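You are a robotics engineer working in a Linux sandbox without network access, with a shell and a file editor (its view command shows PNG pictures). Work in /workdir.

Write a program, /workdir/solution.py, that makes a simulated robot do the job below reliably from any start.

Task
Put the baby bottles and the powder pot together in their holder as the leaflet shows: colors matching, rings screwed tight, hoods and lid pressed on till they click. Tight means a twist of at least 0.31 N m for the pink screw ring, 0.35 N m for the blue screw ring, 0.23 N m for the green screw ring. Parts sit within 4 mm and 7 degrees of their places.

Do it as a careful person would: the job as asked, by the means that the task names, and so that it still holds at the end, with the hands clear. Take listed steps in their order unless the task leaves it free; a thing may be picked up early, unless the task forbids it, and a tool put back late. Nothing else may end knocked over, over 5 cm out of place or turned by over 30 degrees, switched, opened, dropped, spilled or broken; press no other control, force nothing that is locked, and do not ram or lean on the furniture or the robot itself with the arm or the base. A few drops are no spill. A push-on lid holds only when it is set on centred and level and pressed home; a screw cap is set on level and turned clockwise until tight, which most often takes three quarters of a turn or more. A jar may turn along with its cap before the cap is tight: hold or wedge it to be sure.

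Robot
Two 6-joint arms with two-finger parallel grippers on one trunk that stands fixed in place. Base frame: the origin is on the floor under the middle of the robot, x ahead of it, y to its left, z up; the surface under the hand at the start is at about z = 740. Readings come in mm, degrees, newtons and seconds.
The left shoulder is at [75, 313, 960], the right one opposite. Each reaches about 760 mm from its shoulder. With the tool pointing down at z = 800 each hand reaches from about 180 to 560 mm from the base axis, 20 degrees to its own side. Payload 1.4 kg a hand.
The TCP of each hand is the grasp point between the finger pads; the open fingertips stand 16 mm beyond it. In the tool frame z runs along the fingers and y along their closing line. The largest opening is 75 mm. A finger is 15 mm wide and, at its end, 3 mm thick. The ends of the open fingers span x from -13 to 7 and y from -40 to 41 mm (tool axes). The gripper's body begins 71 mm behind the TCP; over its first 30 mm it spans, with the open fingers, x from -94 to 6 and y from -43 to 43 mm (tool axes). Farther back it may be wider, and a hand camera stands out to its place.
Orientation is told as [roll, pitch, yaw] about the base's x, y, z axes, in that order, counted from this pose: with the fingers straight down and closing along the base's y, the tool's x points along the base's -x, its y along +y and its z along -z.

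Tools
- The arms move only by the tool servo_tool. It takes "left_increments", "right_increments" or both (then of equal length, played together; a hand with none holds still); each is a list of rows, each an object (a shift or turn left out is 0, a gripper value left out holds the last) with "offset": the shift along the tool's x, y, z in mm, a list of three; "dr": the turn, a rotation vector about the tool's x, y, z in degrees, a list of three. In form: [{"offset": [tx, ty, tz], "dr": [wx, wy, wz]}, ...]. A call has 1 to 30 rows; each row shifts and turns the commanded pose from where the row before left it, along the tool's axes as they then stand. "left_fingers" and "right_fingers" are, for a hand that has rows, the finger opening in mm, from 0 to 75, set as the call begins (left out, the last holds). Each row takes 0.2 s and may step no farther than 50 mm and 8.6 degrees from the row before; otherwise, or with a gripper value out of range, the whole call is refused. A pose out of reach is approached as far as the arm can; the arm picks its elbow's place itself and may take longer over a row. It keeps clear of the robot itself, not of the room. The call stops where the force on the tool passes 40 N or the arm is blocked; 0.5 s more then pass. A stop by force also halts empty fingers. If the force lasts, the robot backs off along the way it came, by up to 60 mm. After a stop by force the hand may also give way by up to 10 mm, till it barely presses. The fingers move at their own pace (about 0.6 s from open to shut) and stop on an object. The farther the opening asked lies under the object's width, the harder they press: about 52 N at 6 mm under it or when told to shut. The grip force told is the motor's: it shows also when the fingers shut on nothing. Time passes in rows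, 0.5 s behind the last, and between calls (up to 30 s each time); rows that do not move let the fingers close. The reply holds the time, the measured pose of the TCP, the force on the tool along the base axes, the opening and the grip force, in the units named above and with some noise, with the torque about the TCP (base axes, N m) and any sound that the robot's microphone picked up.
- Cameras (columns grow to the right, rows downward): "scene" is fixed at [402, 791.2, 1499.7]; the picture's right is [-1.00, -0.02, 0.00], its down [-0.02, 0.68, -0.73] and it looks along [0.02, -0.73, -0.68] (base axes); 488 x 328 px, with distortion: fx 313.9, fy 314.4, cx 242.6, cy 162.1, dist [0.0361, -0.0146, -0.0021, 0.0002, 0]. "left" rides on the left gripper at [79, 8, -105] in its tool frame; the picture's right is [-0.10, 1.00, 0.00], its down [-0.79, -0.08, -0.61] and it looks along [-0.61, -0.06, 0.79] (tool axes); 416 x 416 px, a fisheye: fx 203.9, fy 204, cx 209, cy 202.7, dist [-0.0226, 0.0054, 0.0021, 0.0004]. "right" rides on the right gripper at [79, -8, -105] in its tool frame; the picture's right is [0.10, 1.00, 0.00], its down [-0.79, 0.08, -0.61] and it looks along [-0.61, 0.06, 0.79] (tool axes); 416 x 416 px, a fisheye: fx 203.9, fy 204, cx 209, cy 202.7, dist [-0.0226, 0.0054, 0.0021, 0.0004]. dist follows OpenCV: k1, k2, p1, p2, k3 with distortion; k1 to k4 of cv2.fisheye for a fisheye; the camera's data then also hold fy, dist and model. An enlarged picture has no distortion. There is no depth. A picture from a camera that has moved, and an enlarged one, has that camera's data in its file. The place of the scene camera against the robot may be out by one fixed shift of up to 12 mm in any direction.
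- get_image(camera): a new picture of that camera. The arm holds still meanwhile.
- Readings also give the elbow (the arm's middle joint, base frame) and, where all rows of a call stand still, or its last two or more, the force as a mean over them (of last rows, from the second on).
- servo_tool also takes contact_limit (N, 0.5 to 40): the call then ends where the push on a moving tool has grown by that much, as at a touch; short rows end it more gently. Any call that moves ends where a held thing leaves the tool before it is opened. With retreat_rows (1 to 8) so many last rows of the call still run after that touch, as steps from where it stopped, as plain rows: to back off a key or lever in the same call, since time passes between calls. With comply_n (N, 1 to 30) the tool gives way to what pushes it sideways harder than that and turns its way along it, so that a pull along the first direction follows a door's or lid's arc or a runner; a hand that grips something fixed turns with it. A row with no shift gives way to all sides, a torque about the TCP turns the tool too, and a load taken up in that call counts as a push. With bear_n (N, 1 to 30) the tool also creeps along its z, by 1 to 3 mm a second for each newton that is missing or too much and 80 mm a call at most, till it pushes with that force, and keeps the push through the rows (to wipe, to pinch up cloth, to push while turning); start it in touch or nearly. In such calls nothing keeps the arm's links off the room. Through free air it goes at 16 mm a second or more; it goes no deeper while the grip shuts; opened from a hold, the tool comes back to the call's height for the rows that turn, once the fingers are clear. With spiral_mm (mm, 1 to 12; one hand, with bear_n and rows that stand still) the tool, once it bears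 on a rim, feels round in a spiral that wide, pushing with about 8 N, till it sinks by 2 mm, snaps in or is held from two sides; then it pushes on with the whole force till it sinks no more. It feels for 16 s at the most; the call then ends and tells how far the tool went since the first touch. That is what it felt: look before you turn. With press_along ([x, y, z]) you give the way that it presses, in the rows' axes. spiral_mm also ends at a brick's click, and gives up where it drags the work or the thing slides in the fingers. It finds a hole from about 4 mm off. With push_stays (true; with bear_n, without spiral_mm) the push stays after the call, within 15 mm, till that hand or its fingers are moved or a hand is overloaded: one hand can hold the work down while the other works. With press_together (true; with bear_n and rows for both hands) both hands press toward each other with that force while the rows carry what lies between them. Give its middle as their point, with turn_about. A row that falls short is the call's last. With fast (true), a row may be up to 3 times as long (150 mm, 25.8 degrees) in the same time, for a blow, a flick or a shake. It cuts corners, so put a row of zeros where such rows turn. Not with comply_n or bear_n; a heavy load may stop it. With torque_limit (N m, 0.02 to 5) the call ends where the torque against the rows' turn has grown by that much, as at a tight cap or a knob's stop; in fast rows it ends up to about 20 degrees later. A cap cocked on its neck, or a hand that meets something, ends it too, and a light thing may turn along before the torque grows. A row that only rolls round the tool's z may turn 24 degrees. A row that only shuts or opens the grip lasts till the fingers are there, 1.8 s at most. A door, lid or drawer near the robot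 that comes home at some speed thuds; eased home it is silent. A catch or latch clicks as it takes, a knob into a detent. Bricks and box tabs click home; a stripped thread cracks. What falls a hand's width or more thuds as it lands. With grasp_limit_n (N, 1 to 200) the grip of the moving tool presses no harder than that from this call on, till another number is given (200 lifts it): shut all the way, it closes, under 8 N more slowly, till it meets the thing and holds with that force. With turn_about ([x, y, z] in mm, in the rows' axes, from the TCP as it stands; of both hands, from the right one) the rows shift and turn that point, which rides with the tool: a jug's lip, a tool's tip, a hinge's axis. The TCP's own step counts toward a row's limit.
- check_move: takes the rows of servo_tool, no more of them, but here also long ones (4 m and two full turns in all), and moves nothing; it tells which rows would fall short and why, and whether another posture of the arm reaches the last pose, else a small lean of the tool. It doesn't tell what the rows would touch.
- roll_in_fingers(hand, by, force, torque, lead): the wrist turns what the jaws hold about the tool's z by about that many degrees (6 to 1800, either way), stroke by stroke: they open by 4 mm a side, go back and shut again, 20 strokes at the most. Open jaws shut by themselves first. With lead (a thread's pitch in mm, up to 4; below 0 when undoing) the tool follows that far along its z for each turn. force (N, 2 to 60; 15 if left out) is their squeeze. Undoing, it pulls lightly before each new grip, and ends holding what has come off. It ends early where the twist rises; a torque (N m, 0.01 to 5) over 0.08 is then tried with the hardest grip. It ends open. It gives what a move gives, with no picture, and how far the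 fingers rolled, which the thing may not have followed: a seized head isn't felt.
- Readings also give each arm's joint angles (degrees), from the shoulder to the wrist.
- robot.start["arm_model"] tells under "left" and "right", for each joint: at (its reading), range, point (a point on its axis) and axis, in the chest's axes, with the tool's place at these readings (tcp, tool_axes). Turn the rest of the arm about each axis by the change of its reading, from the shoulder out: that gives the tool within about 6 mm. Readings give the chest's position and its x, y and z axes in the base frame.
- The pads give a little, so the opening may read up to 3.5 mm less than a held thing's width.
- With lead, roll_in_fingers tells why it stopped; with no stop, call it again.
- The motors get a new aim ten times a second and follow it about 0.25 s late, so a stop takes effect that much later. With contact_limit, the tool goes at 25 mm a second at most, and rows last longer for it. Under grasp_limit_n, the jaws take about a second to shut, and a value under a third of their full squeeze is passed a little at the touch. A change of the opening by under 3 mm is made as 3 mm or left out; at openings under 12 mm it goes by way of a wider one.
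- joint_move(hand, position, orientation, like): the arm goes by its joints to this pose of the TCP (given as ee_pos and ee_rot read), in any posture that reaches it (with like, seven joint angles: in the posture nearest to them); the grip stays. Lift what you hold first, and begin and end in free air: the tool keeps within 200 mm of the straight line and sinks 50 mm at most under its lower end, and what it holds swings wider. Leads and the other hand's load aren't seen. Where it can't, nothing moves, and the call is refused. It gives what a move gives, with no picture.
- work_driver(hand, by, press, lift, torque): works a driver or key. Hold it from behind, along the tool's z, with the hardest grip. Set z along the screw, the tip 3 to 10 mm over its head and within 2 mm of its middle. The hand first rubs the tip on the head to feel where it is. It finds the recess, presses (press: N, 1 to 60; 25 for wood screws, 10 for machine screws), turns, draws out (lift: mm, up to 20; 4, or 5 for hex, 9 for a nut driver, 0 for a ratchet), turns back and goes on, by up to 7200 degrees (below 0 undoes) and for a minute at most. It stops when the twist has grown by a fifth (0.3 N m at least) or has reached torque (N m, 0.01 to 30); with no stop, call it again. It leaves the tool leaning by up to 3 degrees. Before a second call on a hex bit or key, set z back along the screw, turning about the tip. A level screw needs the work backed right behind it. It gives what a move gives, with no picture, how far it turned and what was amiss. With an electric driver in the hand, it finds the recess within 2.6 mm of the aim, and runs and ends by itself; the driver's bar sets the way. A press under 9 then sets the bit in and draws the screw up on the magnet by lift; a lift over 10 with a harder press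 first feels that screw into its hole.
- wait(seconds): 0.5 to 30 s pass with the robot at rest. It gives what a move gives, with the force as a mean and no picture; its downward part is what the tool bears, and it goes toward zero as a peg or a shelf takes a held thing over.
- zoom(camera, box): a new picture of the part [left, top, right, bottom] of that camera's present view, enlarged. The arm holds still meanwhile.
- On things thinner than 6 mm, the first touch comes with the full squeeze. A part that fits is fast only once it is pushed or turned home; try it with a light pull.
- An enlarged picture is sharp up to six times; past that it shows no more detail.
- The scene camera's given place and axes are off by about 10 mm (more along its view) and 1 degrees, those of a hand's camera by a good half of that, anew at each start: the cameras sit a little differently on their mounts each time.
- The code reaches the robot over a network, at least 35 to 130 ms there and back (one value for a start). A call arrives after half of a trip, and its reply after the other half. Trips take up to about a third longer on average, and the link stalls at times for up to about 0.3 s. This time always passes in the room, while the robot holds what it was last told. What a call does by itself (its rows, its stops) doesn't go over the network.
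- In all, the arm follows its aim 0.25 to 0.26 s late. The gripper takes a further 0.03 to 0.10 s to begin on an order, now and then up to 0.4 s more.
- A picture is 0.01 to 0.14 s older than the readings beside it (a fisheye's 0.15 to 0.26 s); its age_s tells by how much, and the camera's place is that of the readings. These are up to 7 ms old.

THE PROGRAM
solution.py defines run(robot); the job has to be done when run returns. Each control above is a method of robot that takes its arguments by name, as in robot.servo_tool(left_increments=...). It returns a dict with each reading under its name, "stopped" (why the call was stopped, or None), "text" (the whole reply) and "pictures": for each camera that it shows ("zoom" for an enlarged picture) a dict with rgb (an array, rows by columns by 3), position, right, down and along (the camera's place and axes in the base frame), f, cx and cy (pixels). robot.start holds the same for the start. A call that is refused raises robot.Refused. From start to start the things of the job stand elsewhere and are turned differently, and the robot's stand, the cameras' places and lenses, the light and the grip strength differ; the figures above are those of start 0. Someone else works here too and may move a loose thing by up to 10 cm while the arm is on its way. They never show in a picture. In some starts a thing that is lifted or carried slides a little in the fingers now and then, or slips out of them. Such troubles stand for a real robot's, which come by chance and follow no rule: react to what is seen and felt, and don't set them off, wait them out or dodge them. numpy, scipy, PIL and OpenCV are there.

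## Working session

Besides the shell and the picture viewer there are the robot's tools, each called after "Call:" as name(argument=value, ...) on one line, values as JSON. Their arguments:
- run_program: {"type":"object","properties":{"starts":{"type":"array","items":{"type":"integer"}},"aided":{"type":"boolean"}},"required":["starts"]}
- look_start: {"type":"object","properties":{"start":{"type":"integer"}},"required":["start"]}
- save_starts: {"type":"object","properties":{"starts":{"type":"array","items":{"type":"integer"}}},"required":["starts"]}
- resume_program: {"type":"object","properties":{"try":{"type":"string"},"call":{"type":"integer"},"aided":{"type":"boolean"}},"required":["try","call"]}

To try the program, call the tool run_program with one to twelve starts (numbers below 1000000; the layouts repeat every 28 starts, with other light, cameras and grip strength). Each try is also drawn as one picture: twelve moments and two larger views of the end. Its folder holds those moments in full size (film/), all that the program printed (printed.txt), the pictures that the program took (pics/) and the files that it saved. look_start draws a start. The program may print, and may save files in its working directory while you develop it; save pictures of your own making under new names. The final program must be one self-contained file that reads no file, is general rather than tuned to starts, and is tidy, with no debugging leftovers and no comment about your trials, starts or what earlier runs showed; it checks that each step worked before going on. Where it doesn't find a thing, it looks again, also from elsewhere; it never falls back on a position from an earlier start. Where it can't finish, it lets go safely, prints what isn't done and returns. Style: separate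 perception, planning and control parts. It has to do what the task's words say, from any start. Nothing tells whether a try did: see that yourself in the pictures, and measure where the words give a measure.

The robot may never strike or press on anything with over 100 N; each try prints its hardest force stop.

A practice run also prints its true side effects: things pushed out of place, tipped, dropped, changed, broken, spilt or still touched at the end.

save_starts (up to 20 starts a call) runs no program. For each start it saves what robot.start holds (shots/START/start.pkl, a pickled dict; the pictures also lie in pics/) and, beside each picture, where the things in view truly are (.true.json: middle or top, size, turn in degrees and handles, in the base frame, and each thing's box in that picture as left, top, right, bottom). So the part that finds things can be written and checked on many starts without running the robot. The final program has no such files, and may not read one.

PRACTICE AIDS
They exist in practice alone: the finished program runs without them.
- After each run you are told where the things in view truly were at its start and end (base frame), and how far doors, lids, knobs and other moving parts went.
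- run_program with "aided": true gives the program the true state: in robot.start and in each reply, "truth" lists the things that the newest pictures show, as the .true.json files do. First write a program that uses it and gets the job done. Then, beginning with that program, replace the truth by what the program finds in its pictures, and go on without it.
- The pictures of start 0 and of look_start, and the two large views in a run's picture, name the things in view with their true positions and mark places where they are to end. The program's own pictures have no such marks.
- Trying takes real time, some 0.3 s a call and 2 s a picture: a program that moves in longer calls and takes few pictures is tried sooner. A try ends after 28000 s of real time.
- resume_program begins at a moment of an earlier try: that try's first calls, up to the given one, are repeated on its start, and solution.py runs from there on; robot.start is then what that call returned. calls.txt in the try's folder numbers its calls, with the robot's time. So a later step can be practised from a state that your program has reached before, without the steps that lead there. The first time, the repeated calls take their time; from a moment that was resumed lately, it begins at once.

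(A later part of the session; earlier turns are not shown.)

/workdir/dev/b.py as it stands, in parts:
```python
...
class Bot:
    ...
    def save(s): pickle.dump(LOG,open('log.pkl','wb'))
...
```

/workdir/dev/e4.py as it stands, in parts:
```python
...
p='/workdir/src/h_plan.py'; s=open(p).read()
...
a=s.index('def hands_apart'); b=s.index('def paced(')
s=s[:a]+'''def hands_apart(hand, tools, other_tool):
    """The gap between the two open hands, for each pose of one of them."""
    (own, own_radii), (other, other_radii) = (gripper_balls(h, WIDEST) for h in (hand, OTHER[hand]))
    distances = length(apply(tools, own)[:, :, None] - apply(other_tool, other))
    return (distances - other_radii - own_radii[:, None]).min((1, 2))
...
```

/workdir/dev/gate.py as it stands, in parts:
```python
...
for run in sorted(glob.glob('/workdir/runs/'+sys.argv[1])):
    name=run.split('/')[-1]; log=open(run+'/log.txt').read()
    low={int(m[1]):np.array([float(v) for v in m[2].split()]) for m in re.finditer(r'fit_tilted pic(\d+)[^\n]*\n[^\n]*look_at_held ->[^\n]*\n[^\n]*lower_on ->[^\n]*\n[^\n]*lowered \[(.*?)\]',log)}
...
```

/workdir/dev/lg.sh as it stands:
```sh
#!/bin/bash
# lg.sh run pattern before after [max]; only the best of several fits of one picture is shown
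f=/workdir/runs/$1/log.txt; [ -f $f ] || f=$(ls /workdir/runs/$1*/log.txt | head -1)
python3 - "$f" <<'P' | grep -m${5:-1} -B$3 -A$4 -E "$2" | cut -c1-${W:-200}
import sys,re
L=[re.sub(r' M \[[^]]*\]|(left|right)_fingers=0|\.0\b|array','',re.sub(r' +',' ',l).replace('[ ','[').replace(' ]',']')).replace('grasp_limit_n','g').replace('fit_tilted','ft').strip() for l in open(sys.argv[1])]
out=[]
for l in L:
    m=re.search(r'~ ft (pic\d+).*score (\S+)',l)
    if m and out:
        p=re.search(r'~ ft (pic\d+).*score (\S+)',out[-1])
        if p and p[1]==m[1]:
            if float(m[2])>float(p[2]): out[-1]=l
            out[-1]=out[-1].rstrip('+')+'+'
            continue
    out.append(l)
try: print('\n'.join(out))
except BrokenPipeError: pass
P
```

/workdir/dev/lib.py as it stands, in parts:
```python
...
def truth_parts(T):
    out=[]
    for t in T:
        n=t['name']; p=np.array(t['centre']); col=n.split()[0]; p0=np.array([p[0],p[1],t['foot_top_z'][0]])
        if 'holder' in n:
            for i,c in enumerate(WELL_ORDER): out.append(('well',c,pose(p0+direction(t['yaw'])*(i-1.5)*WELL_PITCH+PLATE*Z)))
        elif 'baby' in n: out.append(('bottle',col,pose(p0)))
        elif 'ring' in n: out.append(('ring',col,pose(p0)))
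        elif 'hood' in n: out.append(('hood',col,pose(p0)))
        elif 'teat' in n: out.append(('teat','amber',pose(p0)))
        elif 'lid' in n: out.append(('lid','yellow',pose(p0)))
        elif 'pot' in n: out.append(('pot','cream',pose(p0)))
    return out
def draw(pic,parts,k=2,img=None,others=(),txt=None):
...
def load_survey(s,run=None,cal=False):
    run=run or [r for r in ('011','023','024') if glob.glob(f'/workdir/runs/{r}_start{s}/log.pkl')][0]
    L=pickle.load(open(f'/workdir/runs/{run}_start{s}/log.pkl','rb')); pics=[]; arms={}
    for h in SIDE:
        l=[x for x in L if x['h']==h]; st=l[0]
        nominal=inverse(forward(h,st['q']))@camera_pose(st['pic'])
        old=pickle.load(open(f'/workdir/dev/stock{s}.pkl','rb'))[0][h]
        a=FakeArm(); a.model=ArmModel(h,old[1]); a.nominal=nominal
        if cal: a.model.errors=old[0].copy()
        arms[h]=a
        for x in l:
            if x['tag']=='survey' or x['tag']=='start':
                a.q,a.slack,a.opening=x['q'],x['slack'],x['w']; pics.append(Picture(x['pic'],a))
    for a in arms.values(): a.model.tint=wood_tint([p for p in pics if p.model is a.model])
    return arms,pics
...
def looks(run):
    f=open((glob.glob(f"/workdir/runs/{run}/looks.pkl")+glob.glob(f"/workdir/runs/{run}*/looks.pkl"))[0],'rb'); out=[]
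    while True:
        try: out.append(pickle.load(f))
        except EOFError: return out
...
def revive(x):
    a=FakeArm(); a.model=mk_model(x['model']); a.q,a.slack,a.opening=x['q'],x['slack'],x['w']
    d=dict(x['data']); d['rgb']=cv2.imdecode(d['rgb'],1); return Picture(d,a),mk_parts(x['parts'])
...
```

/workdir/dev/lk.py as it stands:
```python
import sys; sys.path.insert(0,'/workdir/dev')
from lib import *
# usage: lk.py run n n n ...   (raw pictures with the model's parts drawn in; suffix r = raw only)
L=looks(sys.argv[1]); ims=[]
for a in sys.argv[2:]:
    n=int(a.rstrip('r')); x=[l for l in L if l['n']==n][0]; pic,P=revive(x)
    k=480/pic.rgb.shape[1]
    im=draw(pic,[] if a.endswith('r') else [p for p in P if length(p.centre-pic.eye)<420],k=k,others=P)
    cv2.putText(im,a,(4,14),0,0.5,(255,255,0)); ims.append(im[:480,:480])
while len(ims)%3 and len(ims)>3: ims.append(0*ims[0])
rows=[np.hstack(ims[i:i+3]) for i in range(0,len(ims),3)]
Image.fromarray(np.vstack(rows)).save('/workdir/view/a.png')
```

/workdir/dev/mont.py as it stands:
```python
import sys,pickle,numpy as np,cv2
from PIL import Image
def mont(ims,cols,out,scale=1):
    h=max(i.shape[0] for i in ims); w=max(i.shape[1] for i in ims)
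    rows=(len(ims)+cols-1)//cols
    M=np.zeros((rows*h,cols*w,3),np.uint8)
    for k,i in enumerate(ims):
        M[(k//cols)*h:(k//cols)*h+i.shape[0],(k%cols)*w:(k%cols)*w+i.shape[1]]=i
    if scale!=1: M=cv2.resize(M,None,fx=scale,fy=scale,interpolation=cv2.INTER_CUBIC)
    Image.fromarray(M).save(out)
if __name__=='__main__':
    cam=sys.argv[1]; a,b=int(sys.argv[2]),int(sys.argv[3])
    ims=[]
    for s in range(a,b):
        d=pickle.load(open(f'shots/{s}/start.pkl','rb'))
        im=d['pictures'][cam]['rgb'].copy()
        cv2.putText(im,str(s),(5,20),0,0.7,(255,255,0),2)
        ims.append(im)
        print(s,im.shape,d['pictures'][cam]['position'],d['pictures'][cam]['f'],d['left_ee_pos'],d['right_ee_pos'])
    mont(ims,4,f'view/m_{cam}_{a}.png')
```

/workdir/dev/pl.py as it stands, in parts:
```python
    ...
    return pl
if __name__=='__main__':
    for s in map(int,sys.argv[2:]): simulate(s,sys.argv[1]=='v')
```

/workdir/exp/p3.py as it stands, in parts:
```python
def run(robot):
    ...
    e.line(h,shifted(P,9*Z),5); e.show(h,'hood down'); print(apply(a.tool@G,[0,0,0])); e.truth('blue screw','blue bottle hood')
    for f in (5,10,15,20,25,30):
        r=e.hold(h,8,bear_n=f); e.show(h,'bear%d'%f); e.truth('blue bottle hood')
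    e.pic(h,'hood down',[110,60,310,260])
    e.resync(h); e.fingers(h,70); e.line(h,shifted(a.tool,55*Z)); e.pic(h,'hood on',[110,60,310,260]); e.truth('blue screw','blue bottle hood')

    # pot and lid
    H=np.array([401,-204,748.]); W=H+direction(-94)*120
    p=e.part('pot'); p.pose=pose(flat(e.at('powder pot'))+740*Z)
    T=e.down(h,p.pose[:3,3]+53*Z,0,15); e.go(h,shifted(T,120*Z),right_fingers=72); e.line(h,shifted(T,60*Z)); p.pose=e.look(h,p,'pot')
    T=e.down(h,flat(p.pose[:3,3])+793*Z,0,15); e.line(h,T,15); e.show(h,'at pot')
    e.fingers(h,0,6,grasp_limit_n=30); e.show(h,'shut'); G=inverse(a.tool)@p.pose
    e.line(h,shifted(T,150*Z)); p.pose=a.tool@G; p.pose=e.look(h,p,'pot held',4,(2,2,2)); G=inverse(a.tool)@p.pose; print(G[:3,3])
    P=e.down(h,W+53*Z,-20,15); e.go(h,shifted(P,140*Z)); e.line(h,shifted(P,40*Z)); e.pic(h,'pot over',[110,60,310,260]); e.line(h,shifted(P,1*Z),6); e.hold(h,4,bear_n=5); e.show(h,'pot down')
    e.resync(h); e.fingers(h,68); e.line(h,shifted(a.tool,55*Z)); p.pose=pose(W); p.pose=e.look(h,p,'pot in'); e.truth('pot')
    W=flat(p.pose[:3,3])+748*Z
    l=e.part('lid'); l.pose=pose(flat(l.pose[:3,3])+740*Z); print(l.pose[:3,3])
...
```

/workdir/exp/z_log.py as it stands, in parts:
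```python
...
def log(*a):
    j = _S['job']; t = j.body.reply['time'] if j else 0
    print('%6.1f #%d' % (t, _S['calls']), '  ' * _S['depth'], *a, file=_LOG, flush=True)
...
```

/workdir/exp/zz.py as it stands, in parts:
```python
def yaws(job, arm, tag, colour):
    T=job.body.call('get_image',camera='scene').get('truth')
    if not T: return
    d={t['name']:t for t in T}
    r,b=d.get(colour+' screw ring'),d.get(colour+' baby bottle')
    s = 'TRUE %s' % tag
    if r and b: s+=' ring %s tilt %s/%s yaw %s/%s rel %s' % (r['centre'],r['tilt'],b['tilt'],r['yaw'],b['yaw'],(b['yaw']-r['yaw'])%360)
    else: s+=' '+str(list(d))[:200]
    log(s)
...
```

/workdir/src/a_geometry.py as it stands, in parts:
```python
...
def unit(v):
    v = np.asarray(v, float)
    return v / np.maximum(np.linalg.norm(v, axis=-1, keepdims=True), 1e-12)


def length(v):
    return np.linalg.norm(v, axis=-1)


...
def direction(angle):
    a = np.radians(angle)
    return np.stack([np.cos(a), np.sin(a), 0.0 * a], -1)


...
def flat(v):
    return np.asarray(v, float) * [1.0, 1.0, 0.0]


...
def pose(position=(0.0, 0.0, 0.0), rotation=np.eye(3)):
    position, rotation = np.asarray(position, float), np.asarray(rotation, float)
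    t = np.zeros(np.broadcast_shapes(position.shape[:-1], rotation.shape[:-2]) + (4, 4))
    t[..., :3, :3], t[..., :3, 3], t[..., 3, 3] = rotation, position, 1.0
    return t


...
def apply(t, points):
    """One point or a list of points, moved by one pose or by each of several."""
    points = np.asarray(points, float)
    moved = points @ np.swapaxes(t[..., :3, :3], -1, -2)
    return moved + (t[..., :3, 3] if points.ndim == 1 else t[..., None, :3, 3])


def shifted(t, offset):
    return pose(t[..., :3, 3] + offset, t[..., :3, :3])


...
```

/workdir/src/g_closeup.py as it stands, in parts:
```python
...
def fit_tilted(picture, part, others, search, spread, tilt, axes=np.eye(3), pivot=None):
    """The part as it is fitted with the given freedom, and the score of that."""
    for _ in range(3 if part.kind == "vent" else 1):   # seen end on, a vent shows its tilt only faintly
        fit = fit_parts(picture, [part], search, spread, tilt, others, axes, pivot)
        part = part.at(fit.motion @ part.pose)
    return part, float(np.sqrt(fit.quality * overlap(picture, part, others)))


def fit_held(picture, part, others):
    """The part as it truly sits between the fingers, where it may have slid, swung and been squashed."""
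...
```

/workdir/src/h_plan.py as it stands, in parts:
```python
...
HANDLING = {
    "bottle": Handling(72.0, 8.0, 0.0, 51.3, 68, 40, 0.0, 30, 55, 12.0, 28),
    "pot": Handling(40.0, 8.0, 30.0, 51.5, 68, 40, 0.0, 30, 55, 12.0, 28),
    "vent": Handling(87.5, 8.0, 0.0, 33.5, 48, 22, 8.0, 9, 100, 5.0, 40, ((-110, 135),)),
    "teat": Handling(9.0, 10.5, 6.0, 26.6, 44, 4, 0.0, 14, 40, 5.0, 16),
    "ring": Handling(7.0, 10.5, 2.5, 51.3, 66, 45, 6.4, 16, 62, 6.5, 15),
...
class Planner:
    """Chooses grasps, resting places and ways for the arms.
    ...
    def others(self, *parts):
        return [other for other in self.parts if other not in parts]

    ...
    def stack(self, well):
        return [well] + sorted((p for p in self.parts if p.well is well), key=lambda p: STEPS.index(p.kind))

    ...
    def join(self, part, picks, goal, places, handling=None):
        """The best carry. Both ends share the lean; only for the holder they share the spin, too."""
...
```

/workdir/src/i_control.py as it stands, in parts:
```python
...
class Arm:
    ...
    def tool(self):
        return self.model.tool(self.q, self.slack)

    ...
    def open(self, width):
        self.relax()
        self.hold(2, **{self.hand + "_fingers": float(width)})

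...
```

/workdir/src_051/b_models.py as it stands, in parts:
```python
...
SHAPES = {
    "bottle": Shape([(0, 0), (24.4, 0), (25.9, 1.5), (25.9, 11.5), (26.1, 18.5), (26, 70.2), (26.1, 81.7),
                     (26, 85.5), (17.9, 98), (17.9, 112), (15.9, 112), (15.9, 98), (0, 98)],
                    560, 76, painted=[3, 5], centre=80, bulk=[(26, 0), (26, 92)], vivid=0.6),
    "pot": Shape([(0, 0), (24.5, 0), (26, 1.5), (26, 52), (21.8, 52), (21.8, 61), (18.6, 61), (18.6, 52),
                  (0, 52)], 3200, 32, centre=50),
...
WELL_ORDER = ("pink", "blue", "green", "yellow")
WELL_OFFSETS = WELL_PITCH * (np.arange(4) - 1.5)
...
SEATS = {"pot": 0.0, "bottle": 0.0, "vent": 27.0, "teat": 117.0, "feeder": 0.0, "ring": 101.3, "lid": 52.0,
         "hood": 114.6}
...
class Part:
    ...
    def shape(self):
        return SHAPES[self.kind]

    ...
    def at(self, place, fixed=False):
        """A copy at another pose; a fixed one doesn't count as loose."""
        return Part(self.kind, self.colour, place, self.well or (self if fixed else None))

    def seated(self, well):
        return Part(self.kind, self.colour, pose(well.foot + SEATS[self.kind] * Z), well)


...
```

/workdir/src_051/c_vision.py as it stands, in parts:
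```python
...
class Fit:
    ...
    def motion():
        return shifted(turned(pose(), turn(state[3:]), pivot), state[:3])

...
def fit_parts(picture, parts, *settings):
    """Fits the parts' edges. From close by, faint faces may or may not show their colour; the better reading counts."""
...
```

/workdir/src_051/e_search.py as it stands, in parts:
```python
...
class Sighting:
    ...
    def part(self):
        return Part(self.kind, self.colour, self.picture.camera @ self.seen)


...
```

```bash
cd /workdir/dev; cat > gate2.py <<'E'
from lib import *
import re
NAME={'bottle':'baby','feeder':'baby','pot':'powder pot','vent':'vent','teat':'teat','ring':'screw ring','hood':'hood','lid':'pot lid'}
def cases(pat):
  for run in sorted(glob.glob('/workdir/runs/'+pat)):
    name=run.split('/')[-1]; log=open(run+'/log.txt').read()
    G={int(m[1]):(np.array(eval(m[2])),m[3],m[4]) for m in re.finditer(r'GATE pic(\d+) \w+ prior (\[.*?\]).*?is_down (\w+).*?lowered \[(.*?)\]',log,re.S)}
    for x in looks(name):
        if x['n'] in G and x['truth']: yield name,x,*G[x['n']]
def truth_rel(x,held,well):
    T=x['truth']; near=lambda key,at:min([t for t in T if key in t['name'] and (key!='powder pot' or 'lid' not in t['name'])],key=lambda t:length(np.array(t['centre'])-at),default=None)
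    h=near(NAME[held.kind],held.centre)
    if h is None: return None
    hc=np.array(h['centre'],float)
    if held.kind in('bottle','feeder','pot'):
        b=near('holder',well.foot)
        if b is None: return None
        bc=np.array(b['centre'],float)+direction(b['yaw'])*WELL_OFFSETS[WELL_ORDER.index(well.colour)]
    else:
        b=near('powder pot' if held.kind=='lid' else 'baby',well.foot+60*Z)
        if b is None: return None
        bc=np.array(b['centre'],float)
    r=hc-bc; r[2]=h['foot_top_z'][0]-748
    return r,h['tilt']
def default(pic,held,shown,others):
    f,score=fit_held(pic,held,others+shown)
    if score>0.5: held=f
    fit=fit_parts(pic,shown,6.0,(4,4,2.0),0.0,others+[held])
    return held,score,fit
def evaluate(pat,method=default,kinds=None,verbose=True):
  res=[]
  for name,x,seat,down,low in cases(pat):
    pic,P=revive(x); held=P[x['held']]; pl=Planner({},None,P)
    if kinds and held.kind not in kinds: continue
    well=min(pl.wells,key=lambda w:length(flat(w.foot-seat))); stack=[p for p in pl.stack(well) if p is not held]
    off=seat-held.seated(well).foot-HANDLING[held.kind].early*Z
    shown=[p.at(shifted(p.pose,off)) for p in stack[1:] or stack]
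    tr=truth_rel(x,held,well)
    if tr is None: continue
    found,score,fit=method(pic,held,shown,pl.others(*stack[1:] or stack,held))
    ax=unit(flat(pic.tool[:3,0])); R=np.array([ax,np.cross(Z,ax),Z]); out=[]
    for foot in (apply(fit.motion,well.foot+off),well.foot+off):
        m=apply(found.pose,SHAPES['bottle'].middle if held.kind=='feeder' else found.shape.middle)-foot; m[2]=found.foot[2]-foot[2]; out.append(R@(m-tr[0]))
    res.append((held.kind,fit.quality,*out))
    if verbose: print(name[4:],x['n'],held.kind,'s%.2f q%.2f sh%.2f'%(score,fit.quality,fit.share),'gate',out[0].round(1),'open',out[1].round(1),'tilt',tr[1],'lean %d'%np.degrees(np.arcsin(-pic.tool[2,0])),down[0],flush=True)
  for k in SEATS:
    r=[v for v in res if v[0]==k]
    if r:
        g,o=np.array([v[2] for v in r]),np.array([v[3] for v in r])
        print('%-6s n%2d q%.2f gate mean %s sd %s | open mean %s sd %s'%(k,len(r),np.mean([v[1] for v in r]),g.mean(0).round(1),g.std(0).round(1),o.mean(0).round(1),o.std(0).round(1)))
if __name__=='__main__': evaluate(sys.argv[1],kinds=sys.argv[2:])
E
OMP_NUM_THREADS=1 python3 gate2.py '052*' | grep -E "^(start[0-9]+ [0-9]+ (teat|ring|hood|lid)|[a-z]+ +n)" | sed 's/  */ /g'
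```

```text
start20 85 teat s0.85 q0.79 sh0.58 gate [ 0.2 -1. -0.3] open [-0.7 -1.3 -1. ] tilt 0 lean 4 T
start20 93 teat s0.86 q0.77 sh0.62 gate [1.9 1.7 2.6] open [0.3 0.7 5. ] tilt 2 lean 3 T
start20 101 teat s0.83 q0.64 sh0.61 gate [1.6 0.8 4.9] open [-0.3 1.4 4.2] tilt 1 lean 3 F
start20 106 teat s0.78 q0.88 sh0.54 gate [-3.8 -0.1 -0.5] open [-4.5 0.2 -1. ] tilt 8 lean 18 T
start20 114 teat s0.87 q0.65 sh0.56 gate [ 1.7 -0.2 3.6] open [3.7 0.9 4.4] tilt 1 lean -9 T
start20 122 ring s0.89 q0.60 sh0.55 gate [-0.3 -0.5 -1.3] open [-0.1 -1.1 -2.3] tilt 0 lean 0 T
start20 141 ring s0.94 q0.70 sh0.45 gate [ 0.5 0.1 -0.1] open [ 0.6 -1. 0.3] tilt 1 lean 0 T
start20 164 ring s0.95 q0.70 sh0.49 gate [ 0.1 -0.1 0.1] open [ 0.3 -0.8 -0.2] tilt 0 lean 2 T
start20 189 hood s0.61 q0.67 sh0.61 gate [0.6 0.5 2.2] open [0.1 0.8 3.2] tilt 2 lean 0 T
start20 195 hood s0.78 q0.90 sh0.54 gate [ 1. -0.4 1.5] open [ 1. -0.8 2.8] tilt 3 lean 15 F
start20 199 hood s0.77 q0.83 sh0.52 gate [ 0.5 -0. 2. ] open [-0.1 -0.3 3.4] tilt 2 lean 14 T
start20 205 hood s0.70 q0.79 sh0.46 gate [ 1.2 -0.5 4.1] open [ 0.8 -2.1 4.4] tilt 2 lean 0 T
start3 116 teat s0.60 q0.77 sh0.60 gate [ 0.2 -0.2 1.1] open [-1.2 2.2 -0.7] tilt 1 lean -1 T
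start3 124 teat s0.78 q0.64 sh0.51 gate [1.4 0.6 3.8] open [ 1.3 -0.4 4.8] tilt 1 lean 4 T
start3 138 teat s0.79 q0.69 sh0.53 gate [3.4 0.3 5.3] open [ 2.3 -0.8 4.4] tilt 2 lean 4 F
start3 143 teat s0.77 q0.71 sh0.52 gate [3.1 1.1 8.1] open [1.8 1.2 7. ] tilt 4 lean 3 F
start3 148 teat s0.77 q0.81 sh0.51 gate [2.7 0.9 6.5] open [2.3 0.9 4.9] tilt 3 lean 0 F
start3 153 teat s0.76 q0.72 sh0.57 gate [2.8 0.9 9.4] open [1.3 0.8 7. ] tilt 4 lean -4 T
start3 161 ring s0.89 q0.67 sh0.41 gate [-0.1 -0.1 -0.1] open [-1.1 -0.8 -0.7] tilt 1 lean 0 T
start3 180 ring s0.93 q0.71 sh0.39 gate [0.9 0.4 2.6] open [-0.7 1.1 0.8] tilt 1 lean 10 F
start3 184 ring s0.92 q0.72 sh0.38 gate [1.1 1. 3.1] open [-1.2 1.4 2.6] tilt 1 lean 10 F
start3 188 ring s0.95 q0.76 sh0.38 gate [1.2 0.3 2.7] open [-0.9 1.7 2.4] tilt 1 lean 10 F
start3 192 ring s0.93 q0.67 sh0.51 gate [0.8 0.2 0.2] open [-0.3 0.4 0.2] tilt 1 lean 12 F
start3 198 ring s0.93 q0.65 sh0.36 gate [-0.1 0.6 0.7] open [ 1. -0.3 -0.2] tilt 0 lean -5 T
start3 221 ring s0.89 q0.52 sh0.48 gate [ 1.6 -0.1 2.4] open [ 0.1 -1.4 1.3] tilt 1 lean 1 T
start3 240 lid s0.90 q0.41 sh0.30 gate [ 1.1 -0. -8. ] open [-1.2 -0.3 2.3] tilt 1 lean 9 F
start3 244 lid s0.89 q0.41 sh0.27 gate [ 1.4 -0.6 -7.5] open [-0. -1.5 2.2] tilt 2 lean 9 T
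start3 250 hood s0.53 q0.84 sh0.55 gate [-0.5 -1.6 2.6] open [0.5 1. 3.9] tilt 3 lean 4 T
start3 256 hood s0.70 q0.80 sh0.61 gate [-0.4 -1. 2.7] open [-1.5 2.5 2.3] tilt 3 lean 3 T
start3 262 hood s0.63 q0.77 sh0.56 gate [1. 0. 4.1] open [-2.6 4.5 4.2] tilt 2 lean 10 T
start4 135 teat s0.79 q0.91 sh0.51 gate [-0.5 0.3 -0.5] open [-0.8 0.2 0.4] tilt 2 lean 12 T
start4 143 teat s0.86 q0.77 sh0.57 gate [ 1.1 -0.2 2.1] open [ 0.2 -1.6 1.3] tilt 1 lean 7 T
start4 151 teat s0.87 q0.76 sh0.56 gate [-0. 0.8 2.3] open [-0.4 0.5 3. ] tilt 4 lean 9 T
start4 159 ring s0.95 q0.79 sh0.49 gate [ 0.4 0. -0.1] open [ 0.7 -0.5 -0.7] tilt 1 lean 6 T
start4 178 ring s0.92 q0.77 sh0.49 gate [ 0.7 -0.6 1. ] open [-0.2 -0.5 0.6] tilt 0 lean 4 T
start4 197 ring s0.97 q0.84 sh0.47 gate [0.2 0.1 0.6] open [ 0.9 -0. 1. ] tilt 0 lean 22 T
start4 220 lid s0.91 q0.50 sh0.30 gate [-0.2 0. 1.6] open [-1. -0. 0.9] tilt 0 lean 0 T
start4 226 hood s0.77 q0.81 sh0.60 gate [ 0.7 -0.7 3.4] open [ 0.5 -0.5 4. ] tilt 2 lean 10 T
start4 232 hood s0.67 q0.84 sh0.56 gate [-1.5 0.2 4.2] open [-2.4 0.2 3.5] tilt 5 lean 27 T
start4 242 hood s0.56 q0.82 sh0.56 gate [0.7 0.1 1.8] open [1.5 1.7 1.9] tilt 2 lean 7 T
pot n 3 q0.70 gate mean [1.1 0.3 2.6] sd [0.9 0.2 0.4] | open mean [0.2 0.2 1.8] sd [1. 0.8 0.3]
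bottle n 9 q0.83 gate mean [ 1.6 -0.4 2.9] sd [0.6 0.5 0.6] | open mean [0.6 0.7 1.6] sd [1.6 1.4 0.7]
vent n 9 q0.55 gate mean [-0.8 0.2 2.9] sd [2.4 1.8 2.5] | open mean [-0.7 0.2 2.6] sd [2.1 2.4 1.9]
teat n14 q0.75 gate mean [1.1 0.4 3.5] sd [1.8 0.7 3. ] | open mean [0.4 0.3 3.1] sd [1.9 1. 2.7]
feeder n 9 q0.84 gate mean [ 1.5 -0.2 3.5] sd [0.5 0.6 0.6] | open mean [ 0.2 -0.3 3.1] sd [1.3 1. 0.8]
ring n13 q0.70 gate mean [0.5 0.1 0.9] sd [0.5 0.4 1.3] | open mean [-0.1 -0.1 0.4] sd [0.7 1. 1.3]
lid n 3 q0.44 gate mean [ 0.8 -0.2 -4.6] sd [0.7 0.3 4.4] | open mean [-0.7 -0.6 1.8] sd [0.5 0.6 0.6]
hood n10 q0.81 gate mean [ 0.3 -0.3 2.8] sd [0.8 0.6 1. ] | open mean [-0.2 0.7 3.3] sd [1.4 1.8 0.8]
```

```bash
cd /workdir/dev; cat > gv.py <<'E'
from gate2 import *
ims=[]
def method(pic,held,shown,others):
    r=default(pic,held,shown,others); k=480/pic.rgb.shape[1]
    parts=[r[0]]+[p.at(r[2].motion@p.pose) for p in shown]
    ims.append(draw(pic,parts,k=k,others=parts)[:480,:480]); return r
import gate2
want=sys.argv[1:]; oc=cases
gate2.cases=lambda pat:(c for w in want for c in oc(w.split(':')[0]) if c[1]['n']==int(w.split(':')[1]))
evaluate('',method)
while len(ims)%3 and len(ims)>3: ims.append(0*ims[0])
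Image.fromarray(np.vstack([np.hstack(ims[i:i+3]) for i in range(0,len(ims),3)])).save('/workdir/view/a.png')
E
OMP_NUM_THREADS=1 python3 gv.py 052_start3:116 052_start3:153 052_start20:101 052_start3:240 052_start3:262 052_start3:184 | head -6
```

```text
start3 116 teat s0.60 q0.77 sh0.60 gate [ 0.2 -0.2  1.1] open [-1.2  2.2 -0.7] tilt 1 lean -1 T
start3 153 teat s0.76 q0.72 sh0.57 gate [2.8 0.9 9.4] open [1.3 0.8 7. ] tilt 4 lean -4 T
start20 101 teat s0.83 q0.64 sh0.61 gate [1.6 0.8 4.9] open [-0.3  1.4  4.2] tilt 1 lean 3 F
start3 240 lid s0.90 q0.41 sh0.30 gate [ 1.1 -0.  -8. ] open [-1.2 -0.3  2.3] tilt 1 lean 9 F
start3 262 hood s0.63 q0.77 sh0.56 gate [1.  0.  4.1] open [-2.6  4.5  4.2] tilt 2 lean 10 T
start3 184 ring s0.92 q0.72 sh0.38 gate [1.1 1.  3.1] open [-1.2  1.4  2.6] tilt 1 lean 10 FException ignored on flushing sys.stdout:
BrokenPipeError: [Errno 32] Broken pipe
```

View /workdir/view/a.png

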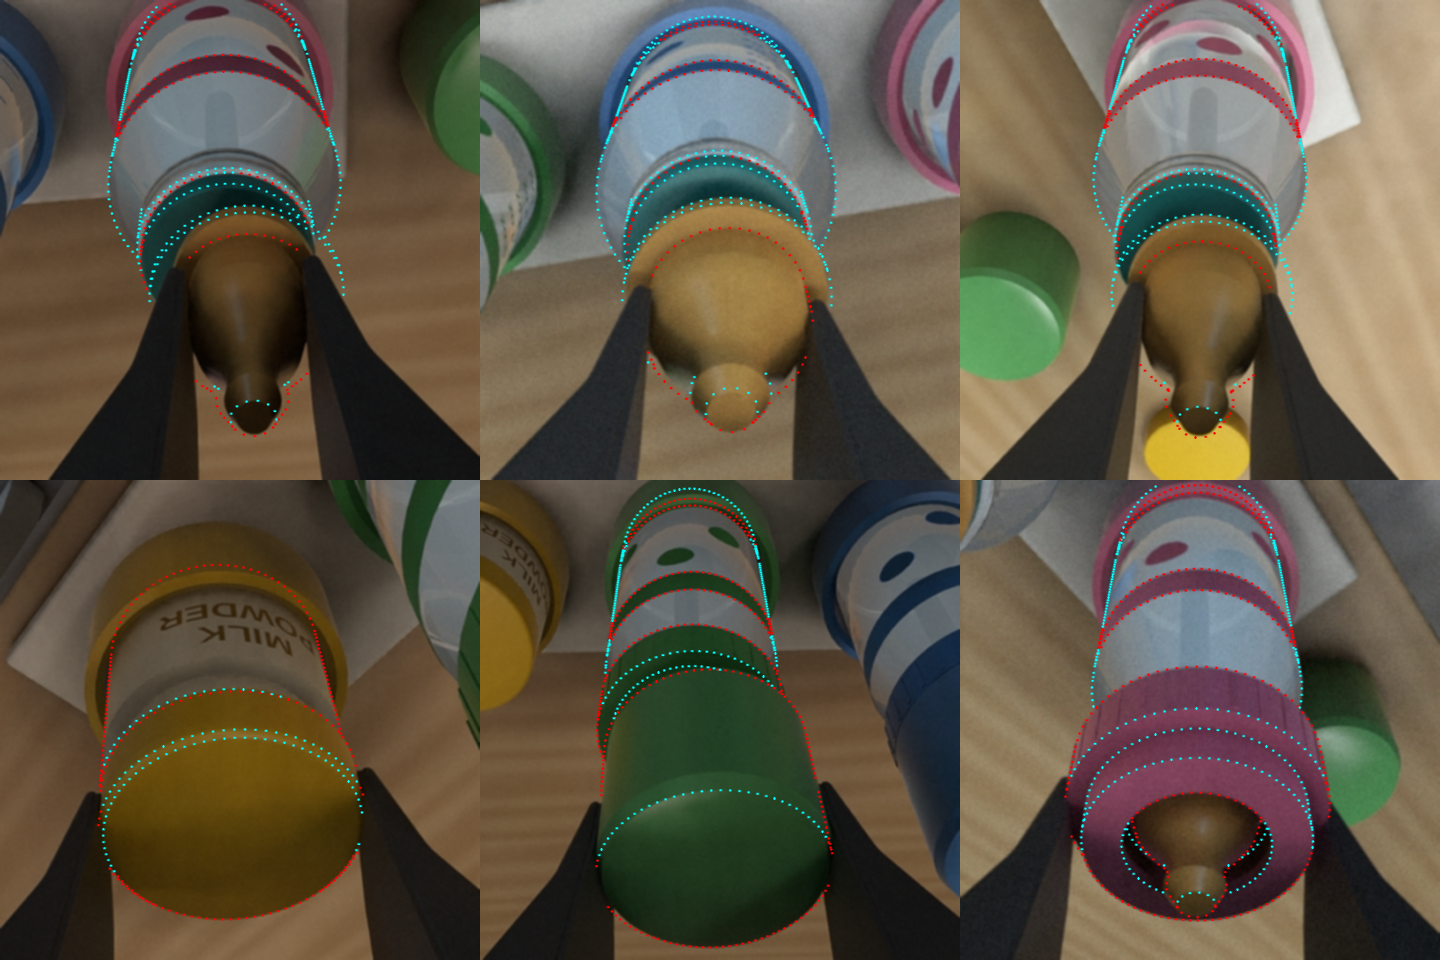

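```bash
cd /workdir; W=200 dev/lg.sh 049_start3 "zzz" 0 0 2>/dev/null; W=185 dev/lg.sh 052_start3 "GATE pic138" 14 22 1 2>/dev/null | grep -v -E "overlap|look_at_held [LR]$|sight_seat|lower_on"
```

```text
730.2 #419 centre [1.6 -1.6 -1.4] -> [-0.5 -1. -1.3] 1
733.2 #420 . r 6 g=4  T[441.4 -171. 764.7] yaw 20 lean 6 F [0.82, 0.17, -0.05] w 21.8
734.8 #421 take -> True
734.8 #421 seat R blue well@[291.4 18.9 768.]/0
737.6 #424 ~ ft pic136 amber teat@[341.5 18.4 920.5]/1 d[-0.3 0.1 2.2] score 0.82 [rubber teat [350, 21, 927] yaw 33 tilt 1 z[908, 945]]
737.6 #424 look_at_held -> None inside [3.7 0.3 20.1] axis [-7. -1. -100.]
737.6 #425 ~ fit_parts pic137 ['bottle', 'vent'] Fit q0.71 s1.00 d[-2.1 -0.8 0.3]
741.6 #428 ~ ft pic138 amber teat@[293.1 15.8 890.8]/0 d[-0.4 -0.2 0.6] score 0.79 [rubber teat [302, 18, 897] yaw 32 tilt 2 z[878, 915]]
741.6 #428 ~ fit_parts pic138 ['bottle', 'vent'] Fit q0.69 s0.53 d[0.7 1.5 -0.9]
741.6 #428 GATE pic138 teat prior [291.53, 15.7, 865.34] d [0.7 1.5 -0.9]
748.4 #432 centre [-1. 1.4 -18.3] -> [-0. -1.1 -17.] 4
750.8 #434 ~ ft pic139 amber teat@[291.8 17.6 878.7]/2 d[-0.6 -0.4 2.7] score 0.71 [rubber teat [300, 20, 883] yaw 33 tilt 1 z[865, 902]]
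750.8 #434 look_at_held -> None inside [4.4 0. 16.7] axis [-5. 1. -100.]
750.8 #434 is_down False
750.8 #434 lowered [-0.2 0.5 6.3]
753.5 #438 ~ ft pic141 amber teat@[338.5 -8.9 915.1]/0 d[-0.3 -0.2 -2.7] score 0.75 [rubber teat [349, -6, 918] yaw 34 tilt 5 z[899, 938]]
753.5 #438 look_at_held -> None inside [4.9 0. 19.3] axis [-6. -0. -100.]
753.5 #439 ~ fit_parts pic142 ['bottle', 'vent'] Fit q0.69 s0.88 d[-3.1 0.8 0.2]
757.7 #442 ~ ft pic143 amber teat@[289.1 18.6 886.2]/0 d[0.1 0.1 -0.5] score 0.77 [rubber teat [299, 21, 891] yaw 34 tilt 4 z[871, 910]]
757.7 #442 ~ fit_parts pic143 ['bottle', 'vent'] Fit q0.71 s0.52 d[1.2 0.4 -1.1]
757.7 #442 GATE pic143 teat prior [290.49, 17.29, 865.21] d [1.2 0.4 -1.1]
762.9 #445 centre [2.6 -1. -14.1] -> [0.4 -0.2 -14.] 3
764.7 #447 ~ ft pic144 amber teat@[289.9 16.1 878.9]/4 d[-0.1 -0.1 0.7] score 0.74 [rubber teat [299, 18, 883] yaw 34 tilt 0 z[865, 901]]
764.7 #447 look_at_held -> None inside [4.4 0.1 19.2] axis [1. -1. -100.]
```

```bash
cd /workdir/dev; cat > sq.py <<'E'
from gate2 import *
# fit the scale of the held teat with its place taken from the truth, relative to the fitted stack
kind=sys.argv[2]
for name,x,seat,down,low in cases(sys.argv[1]):
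    pic,P=revive(x); held=P[x['held']]; pl=Planner({},None,P)
    if held.kind!=kind: continue
    well=min(pl.wells,key=lambda w:length(flat(w.foot-seat))); stack=[p for p in pl.stack(well) if p is not held]
    off=seat-held.seated(well).foot; shown=[p.at(shifted(p.pose,off)) for p in stack[1:]]
    tr=truth_rel(x,held,well); others=pl.others(*stack[1:],held)
    found,score,fit=default(pic,held,shown,others)
    foot=apply(fit.motion,well.foot+off)
    t=[t for t in x['truth'] if NAME[kind] in t['name']]; t=min(t,key=lambda t:length(np.array(t['centre'])-held.centre))
    mid=foot+np.r_[tr[0][:2],np.mean(t['foot_top_z'])-748]
    base=found.at(shifted(found.pose,mid-apply(found.pose,found.shape.middle)))
    axes=pic.tool[:3,:3]; ay=axes[:,1]@base.pose[:3,:3]; ax=np.cross(ay,Z); sight=unit(base.centre-pic.eye)
    A=np.c_[axes[:,1],np.cross(axes[:,1],sight),sight]; R=[]
    give=1-pic.opening/held.shape.soft
    for sy in np.arange(-0.04,0.101,0.02):
      for sx in (0,0.03,0.06,0.09,0.12):
        S=pose(rotation=np.eye(3)+(sy-give)*np.outer(ay,ay)+sx*np.outer(ax,ax))
        g=base.at(base.pose@S); f=fit_parts(pic,[g],3.0,(2,2,0.05),(2,2,2),others+shown,A)
        R.append((f.quality,sy,sx))
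    R.sort(reverse=True); print(name[4:],x['n'],'w %.1f give %.2f'%(pic.opening,give),t['size'] if 'size' in t else '',' '.join('%.2f(%.2f,%.2f)'%r for r in R[:4]),flush=True)
E
OMP_NUM_THREADS=1 python3 sq.py '052*' teat
```

```text
start20 85 w 24.6 give 0.09 [35.0, 35.0, 36.0] 0.78(-0.02,0.00) 0.78(0.00,0.00) 0.76(0.00,0.03) 0.74(-0.02,0.03)
start20 93 w 23.7 give 0.13 [35.0, 35.0, 36.0] 0.91(0.04,0.00) 0.90(0.02,0.00) 0.87(0.04,0.03) 0.85(0.02,0.03)
start20 101 w 22.4 give 0.17 [35.0, 35.0, 36.0] 0.84(0.02,0.03) 0.84(0.04,0.00) 0.83(0.04,0.03) 0.80(0.02,0.06)
start20 106 w 22.4 give 0.17 [35.0, 35.0, 36.0] 0.72(0.00,0.00) 0.67(0.02,0.00) 0.63(0.04,0.06) 0.62(-0.02,0.00)
start20 114 w 24.3 give 0.10 [35.0, 35.0, 36.0] 0.87(0.04,0.03) 0.84(0.04,0.00) 0.79(0.06,0.00) 0.78(0.02,0.03)
start3 116 w 20.6 give 0.24 [35.0, 35.0, 36.0] 0.61(0.06,0.12) 0.59(0.00,0.00) 0.59(0.04,0.12) 0.59(0.02,0.00)
start3 124 w 22.4 give 0.17 [35.0, 35.0, 36.0] 0.78(0.02,0.03) 0.75(0.04,0.03) 0.75(0.02,0.06) 0.75(0.02,0.00)
start3 138 w 21.8 give 0.20 [35.0, 35.0, 36.0] 0.81(0.04,0.03) 0.78(0.04,0.06) 0.75(0.04,0.00) 0.75(0.06,0.03)
start3 143 w 26.2 give 0.03 [35.0, 35.0, 36.0] 0.81(0.06,0.00) 0.81(0.06,0.03) 0.79(0.04,0.06) 0.79(0.04,0.03)
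start3 148 w 26.2 give 0.03 [35.0, 35.0, 36.0] 0.75(0.04,0.00) 0.75(0.06,0.12) 0.75(0.04,0.03) 0.74(0.06,0.09)
start3 153 w 26.2 give 0.03 [35.0, 35.0, 36.0] 0.82(0.06,0.00) 0.80(0.06,0.03) 0.76(0.06,0.06) 0.76(0.06,0.09)
start4 135 w 22.1 give 0.18 [35.0, 35.0, 36.0] 0.77(0.02,0.00) 0.77(0.04,0.09) 0.74(0.04,0.00) 0.74(0.04,0.03)
start4 143 w 22.1 give 0.18 [35.0, 35.0, 36.0] 0.84(0.02,0.00) 0.84(0.04,0.00) 0.83(0.04,0.03) 0.82(0.02,0.03)
start4 151 w 24.0 give 0.11 [35.0, 35.0, 36.0] 0.84(0.00,0.00) 0.84(0.02,0.03) 0.83(0.02,0.00) 0.82(0.00,0.03)
```

```bash
cd /workdir/dev; cat > g3.py <<'E'
from gate2 import *
import gate2
C=list(cases('052*')); gate2.cases=lambda p:C
def make(pad,spread,hood=51.4):
    def method(pic,part,shown,others):
        axes, pivot = pic.tool[:3, :3], apply(pic.tool, 8.0 * Z)
        across = axes[:, 1] @ part.pose[:3, :3]; soft={'teat':27.1,'hood':hood}[part.kind]
        give = np.clip(1 - (pic.opening+pad) / soft, 0, 0.3)
        squash = pose(rotation=np.eye(3) - give * np.outer(across, across))
        f=part.at(part.pose@squash)
        for _ in range(2): f,score=fit_tilted(pic,f,others+shown,6.0,spread,(0.7,3,0.7),axes,pivot)
        held=part.at(f.pose@np.linalg.inv(squash))
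        return held,score,fit_parts(pic,shown,6.0,(4,4,2.0),0.0,others+[f])
    return method
for pad,spread in ((0,(3,1,2)),(0.8,(3,1,2)),(0.8,(3,1,5)),(1.2,(3,1,5)),(1.6,(3,1,5))):
    print(pad,spread); evaluate('',make(pad,spread),['teat','hood'],False)
E
OMP_NUM_THREADS=1 python3 g3.py | cut -c1-70
```

```text
0 (3, 1, 2)
teat   n14 q0.76 gate mean [1.2 0.4 3.5] sd [1.9 0.7 3.1] | open mean 
hood   n10 q0.81 gate mean [ 1.6 -0.3  3.3] sd [0.9 0.4 1.1] | open me
0.8 (3, 1, 2)
teat   n14 q0.76 gate mean [-0.4  0.3  1.2] sd [0.9 0.6 1.8] | open me
hood   n10 q0.80 gate mean [ 0.2 -0.4  2.7] sd [1.  0.6 1. ] | open me
0.8 (3, 1, 5)
teat   n14 q0.76 gate mean [-0.4  0.3  1.1] sd [0.9 0.6 1.9] | open me
hood   n10 q0.81 gate mean [ 0.1 -0.4  2.7] sd [1.1 0.6 1. ] | open me
1.2 (3, 1, 5)
teat   n14 q0.76 gate mean [-1.   0.2  0.4] sd [1.  0.6 1.9] | open me
hood   n10 q0.81 gate mean [-0.1 -0.4  2.6] sd [1.3 0.5 1. ] | open me
1.6 (3, 1, 5)
teat   n14 q0.75 gate mean [-1.6  0.2 -0.3] sd [1.5 0.6 2.2] | open me
hood   n10 q0.81 gate mean [-0.1 -0.4  2.6] sd [1.3 0.5 1. ] | open me
```

```bash
cd /workdir; W=175 dev/lg.sh 052_start4 "MISHAP the hand does not get" 7 0 2 2>/dev/null;  W=175 dev/lg.sh 052_start3 "MISHAP it slipped" 6 0 1 2>/dev/null; echo; W=175 dev/lg.sh 049_start7 "MISHAP it slipped" 5 0 5 2>/dev/null | grep -v "MISHAP"
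```

```text
524.9 #280 is_down True
524.9 #280 lowered [0.2 -1. -0.1]
529.2 #282 inspect L teal vent@[475.7 -66.9 862.5]/0 [477.9 -69.9 779.5]
529.2 #283 ~ ft pic113 teal vent@[474.7 -65.6 869.6]/1 d[-3.2 4.3 2.5] score 0.89 [vent tube [479, -66, 825] yaw -22 tilt 0 z[775, 875]]
529.2 #283 === step, cpu 145
529.2 #283 take R Carry(right teal vent@[601.8 -578.8 757.1]/81 lean 43 -> seat [473. -227. 862.] lean -38 cost 3.1)
539.7 #289 ~ judge pic115 Sight 0.85 teal vent@[600.7 -576.1 761.5]/82 d[-1.2 2.7 4.3] [vent tube [642, -580, 752] yaw -95 tilt 81 z[724, 779]]
549.6 #295 MISHAP the hand does not get to it
549.6 #295 let_go
552.1 #297 === step, cpu 146
552.1 #297 take R Carry(right teal vent@[600.7 -576.1 761.5]/82 lean 31 -> seat [473. -227. 862.] lean -50 cost 3.7)
555 #301 ~ judge pic117 Sight 0.91 teal vent@[600.9 -577.1 761.4]/82 d[0.3 -0.9 -0.] [vent tube [642, -580, 752] yaw -95 tilt 81 z[724, 779]]
564.9 #307 MISHAP the hand does not get to it
208.1 #110 take L Carry(left cream pot@[553.2 177.1 790.]/0 lean 7 -> seat [293. -142. 798.] lean 7 cost 1.2)
220.4 #115 ~ review pic37 moved ['yellow lid [11. 4. 7.]', 'cream pot [10. -1. 7.]', 'pink bottle [8. 1. 5.]'] gone []
220.4 #116 ~ judge pic38 Sight 0.67 cream pot@[562.5 176.8 799.5]/0 d[-0.4 0.9 2.2] [milk powder pot [557, 170, 770] yaw 99 tilt 0 z[740, 801]]
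224.9 #118 centre [-0.5 0.7 2.] -> [-0.5 0.7 2.] 0
227.1 #119 . l 6 g=40  T[562.6 176.6 795.] yaw -50 lean 8 F [0.37, -0.37, -0.1] w 51.2
230 #120 . l 5 T[562.3 174.3 847.2] yaw -50 lean 10 F [1.9, -1, 0.6] w 0 stopped in row 5 (left hand): the held thing left the tool; the comman
231.7 #122 MISHAP it slipped out of the fingers

1241.2 #911 take L Carry(left blue bottle@[451.7 357.5 820.]/0 lean 0 -> rest [453. 424. 820.] lean 0 cost 15)
1246.2 #915 ~ judge pic223 Sight 0.58 blue bottle@[449.1 358.2 819.7]/0 d[-2.6 0.7 -0.3] [blue baby bottle [441, 359, 796] yaw 13 tilt 0 z[740, 852]]
1250.8 #917 centre [0.3 0.2 -0.2] -> [0.3 0.2 -0.2] 0
1253.2 #918 . l 6 g=40  T[446.6 357.7 816.1] yaw 9 lean -1 F [-0.7, -0.05, 0.75] w 50.8
1256.2 #919 . l 5 T[447.8 356.1 877.6] yaw 9 lean -1 F [-0.1, -0.2, 0.4] w 0 stopped in row 5 (left hand): the held thing left the tool; the comman
--
1451 #1038 centre [-0.3 -1.3 -1.3] -> [-0.3 -1.3 -1.3] 0
1453.4 #1039 . l 6 g=40  T[654.3 276.2 826.1] yaw 0 lean 33 F [0.39, 0.26, 1.13] w 50.8
1455 #1040 take -> True
1455 #1040 relay L green bottle@[452.6 160. 820.]/0
1458.1 #1041 . l 11 T[548.2 181.5 886.1] yaw 0 lean 33 F [-0.4, 1, -1.8] w 0 stopped in row 7 (left hand): the held thing left the tool; the comman
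--
2835.7 #1959 relay L pink bottle@[474.6 358. 820.]/0
2837.3 #1961 look_at_held L
2837.3 #1962 ~ ft pic500 pink bottle@[479.8 362.3 870.]/1 d[1.7 0.4 0.6] score 0.94 [pink baby bottle [471, 363, 846] yaw 0 tilt 1 z[790, 903]]
2837.3 #1962 look_at_held -> None inside [1.8 0.2 78.4] axis [-5. -0. -100.]
2841.1 #1964 . l 5 T[471.7 359.5 819.5] yaw 20 lean 3 F [0.4, -0.2, 0.5] w 0 stopped in row 5 (left hand): the held thing left the tool; the comman
```

```bash
cd /workdir; sed -n '290,296p' runs/052_start4/calls.txt | cut -c1-250; W=175 dev/lg.sh 052_start4 "MISHAP the hand does not get" 0 14 4 2>/dev/null | tail -16; cd dev; OMP_NUM_THREADS=1 python3 lk.py 052_start4 114 115 116
```

```text
290 541.0 s joint_move
291 543.5 s servo_tool
292 544.3 s joint_move
293 546.7 s servo_tool
294 547.6 s joint_move
295 549.6 s servo_tool
296 550.4 s joint_move
631 #325 ~ judge pic121 Sight 0.84 teal vent@[600.3 -576.9 761.7]/82 d[-0.2 0.1 -0.5] [vent tube [642, -580, 752] yaw -95 tilt 81 z[724, 779]]
640.9 #331 MISHAP the hand does not get to it
640.9 #331 let_go
643.3 #333 === step, cpu 193
643.3 #333 take R Carry(right teal vent@[600.3 -576.9 761.7]/82 lean 29 -> seat [473. -227. 862.] lean -53 cost 5.2)
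669 #337 ~ judge pic123 Sight 0.90 teal vent@[600.6 -577. 761.6]/82 d[0.3 -0.2 -0.1] [vent tube [642, -580, 752] yaw -95 tilt 81 z[724, 779]]
676 #340 centre [-3. 4.5 -2.2] -> [-0.1 0.8 -3.4] 1
679.4 #341 . r 6 g=22  T[593.8 -574.2 766.3] yaw 2 lean 28 F [0.84, -0.37, -0.06] w 33.1
681.2 #342 take -> True
681.2 #342 seat R green well@[472.7 -226.8 768.]/0
681.2 #342 sight_seat R green well@[472.7 -226.8 768.]/0
687.5 #344 look_at_held R
687.5 #345 ~ ft pic125 teal vent@[473.4 -199.1 1006.8]/1 d[0.4 0. -0.4] score 0.71 [vent tube [479, -199, 967] yaw 149 tilt 1 z[916, 1017]]
687.5 #345 look_at_held -> None inside [-73.6 -1.2 60.9] axis [80. 2. -60.]
687.5 #346 ~ fit_parts pic126 ['well', 'bottle'] Fit q0.27 s1.00 d[-2. 0.9 1.7]
687.5 #346 sight_seat -> T[469.8 -229.9 880.1] yaw -96 lean -53
```

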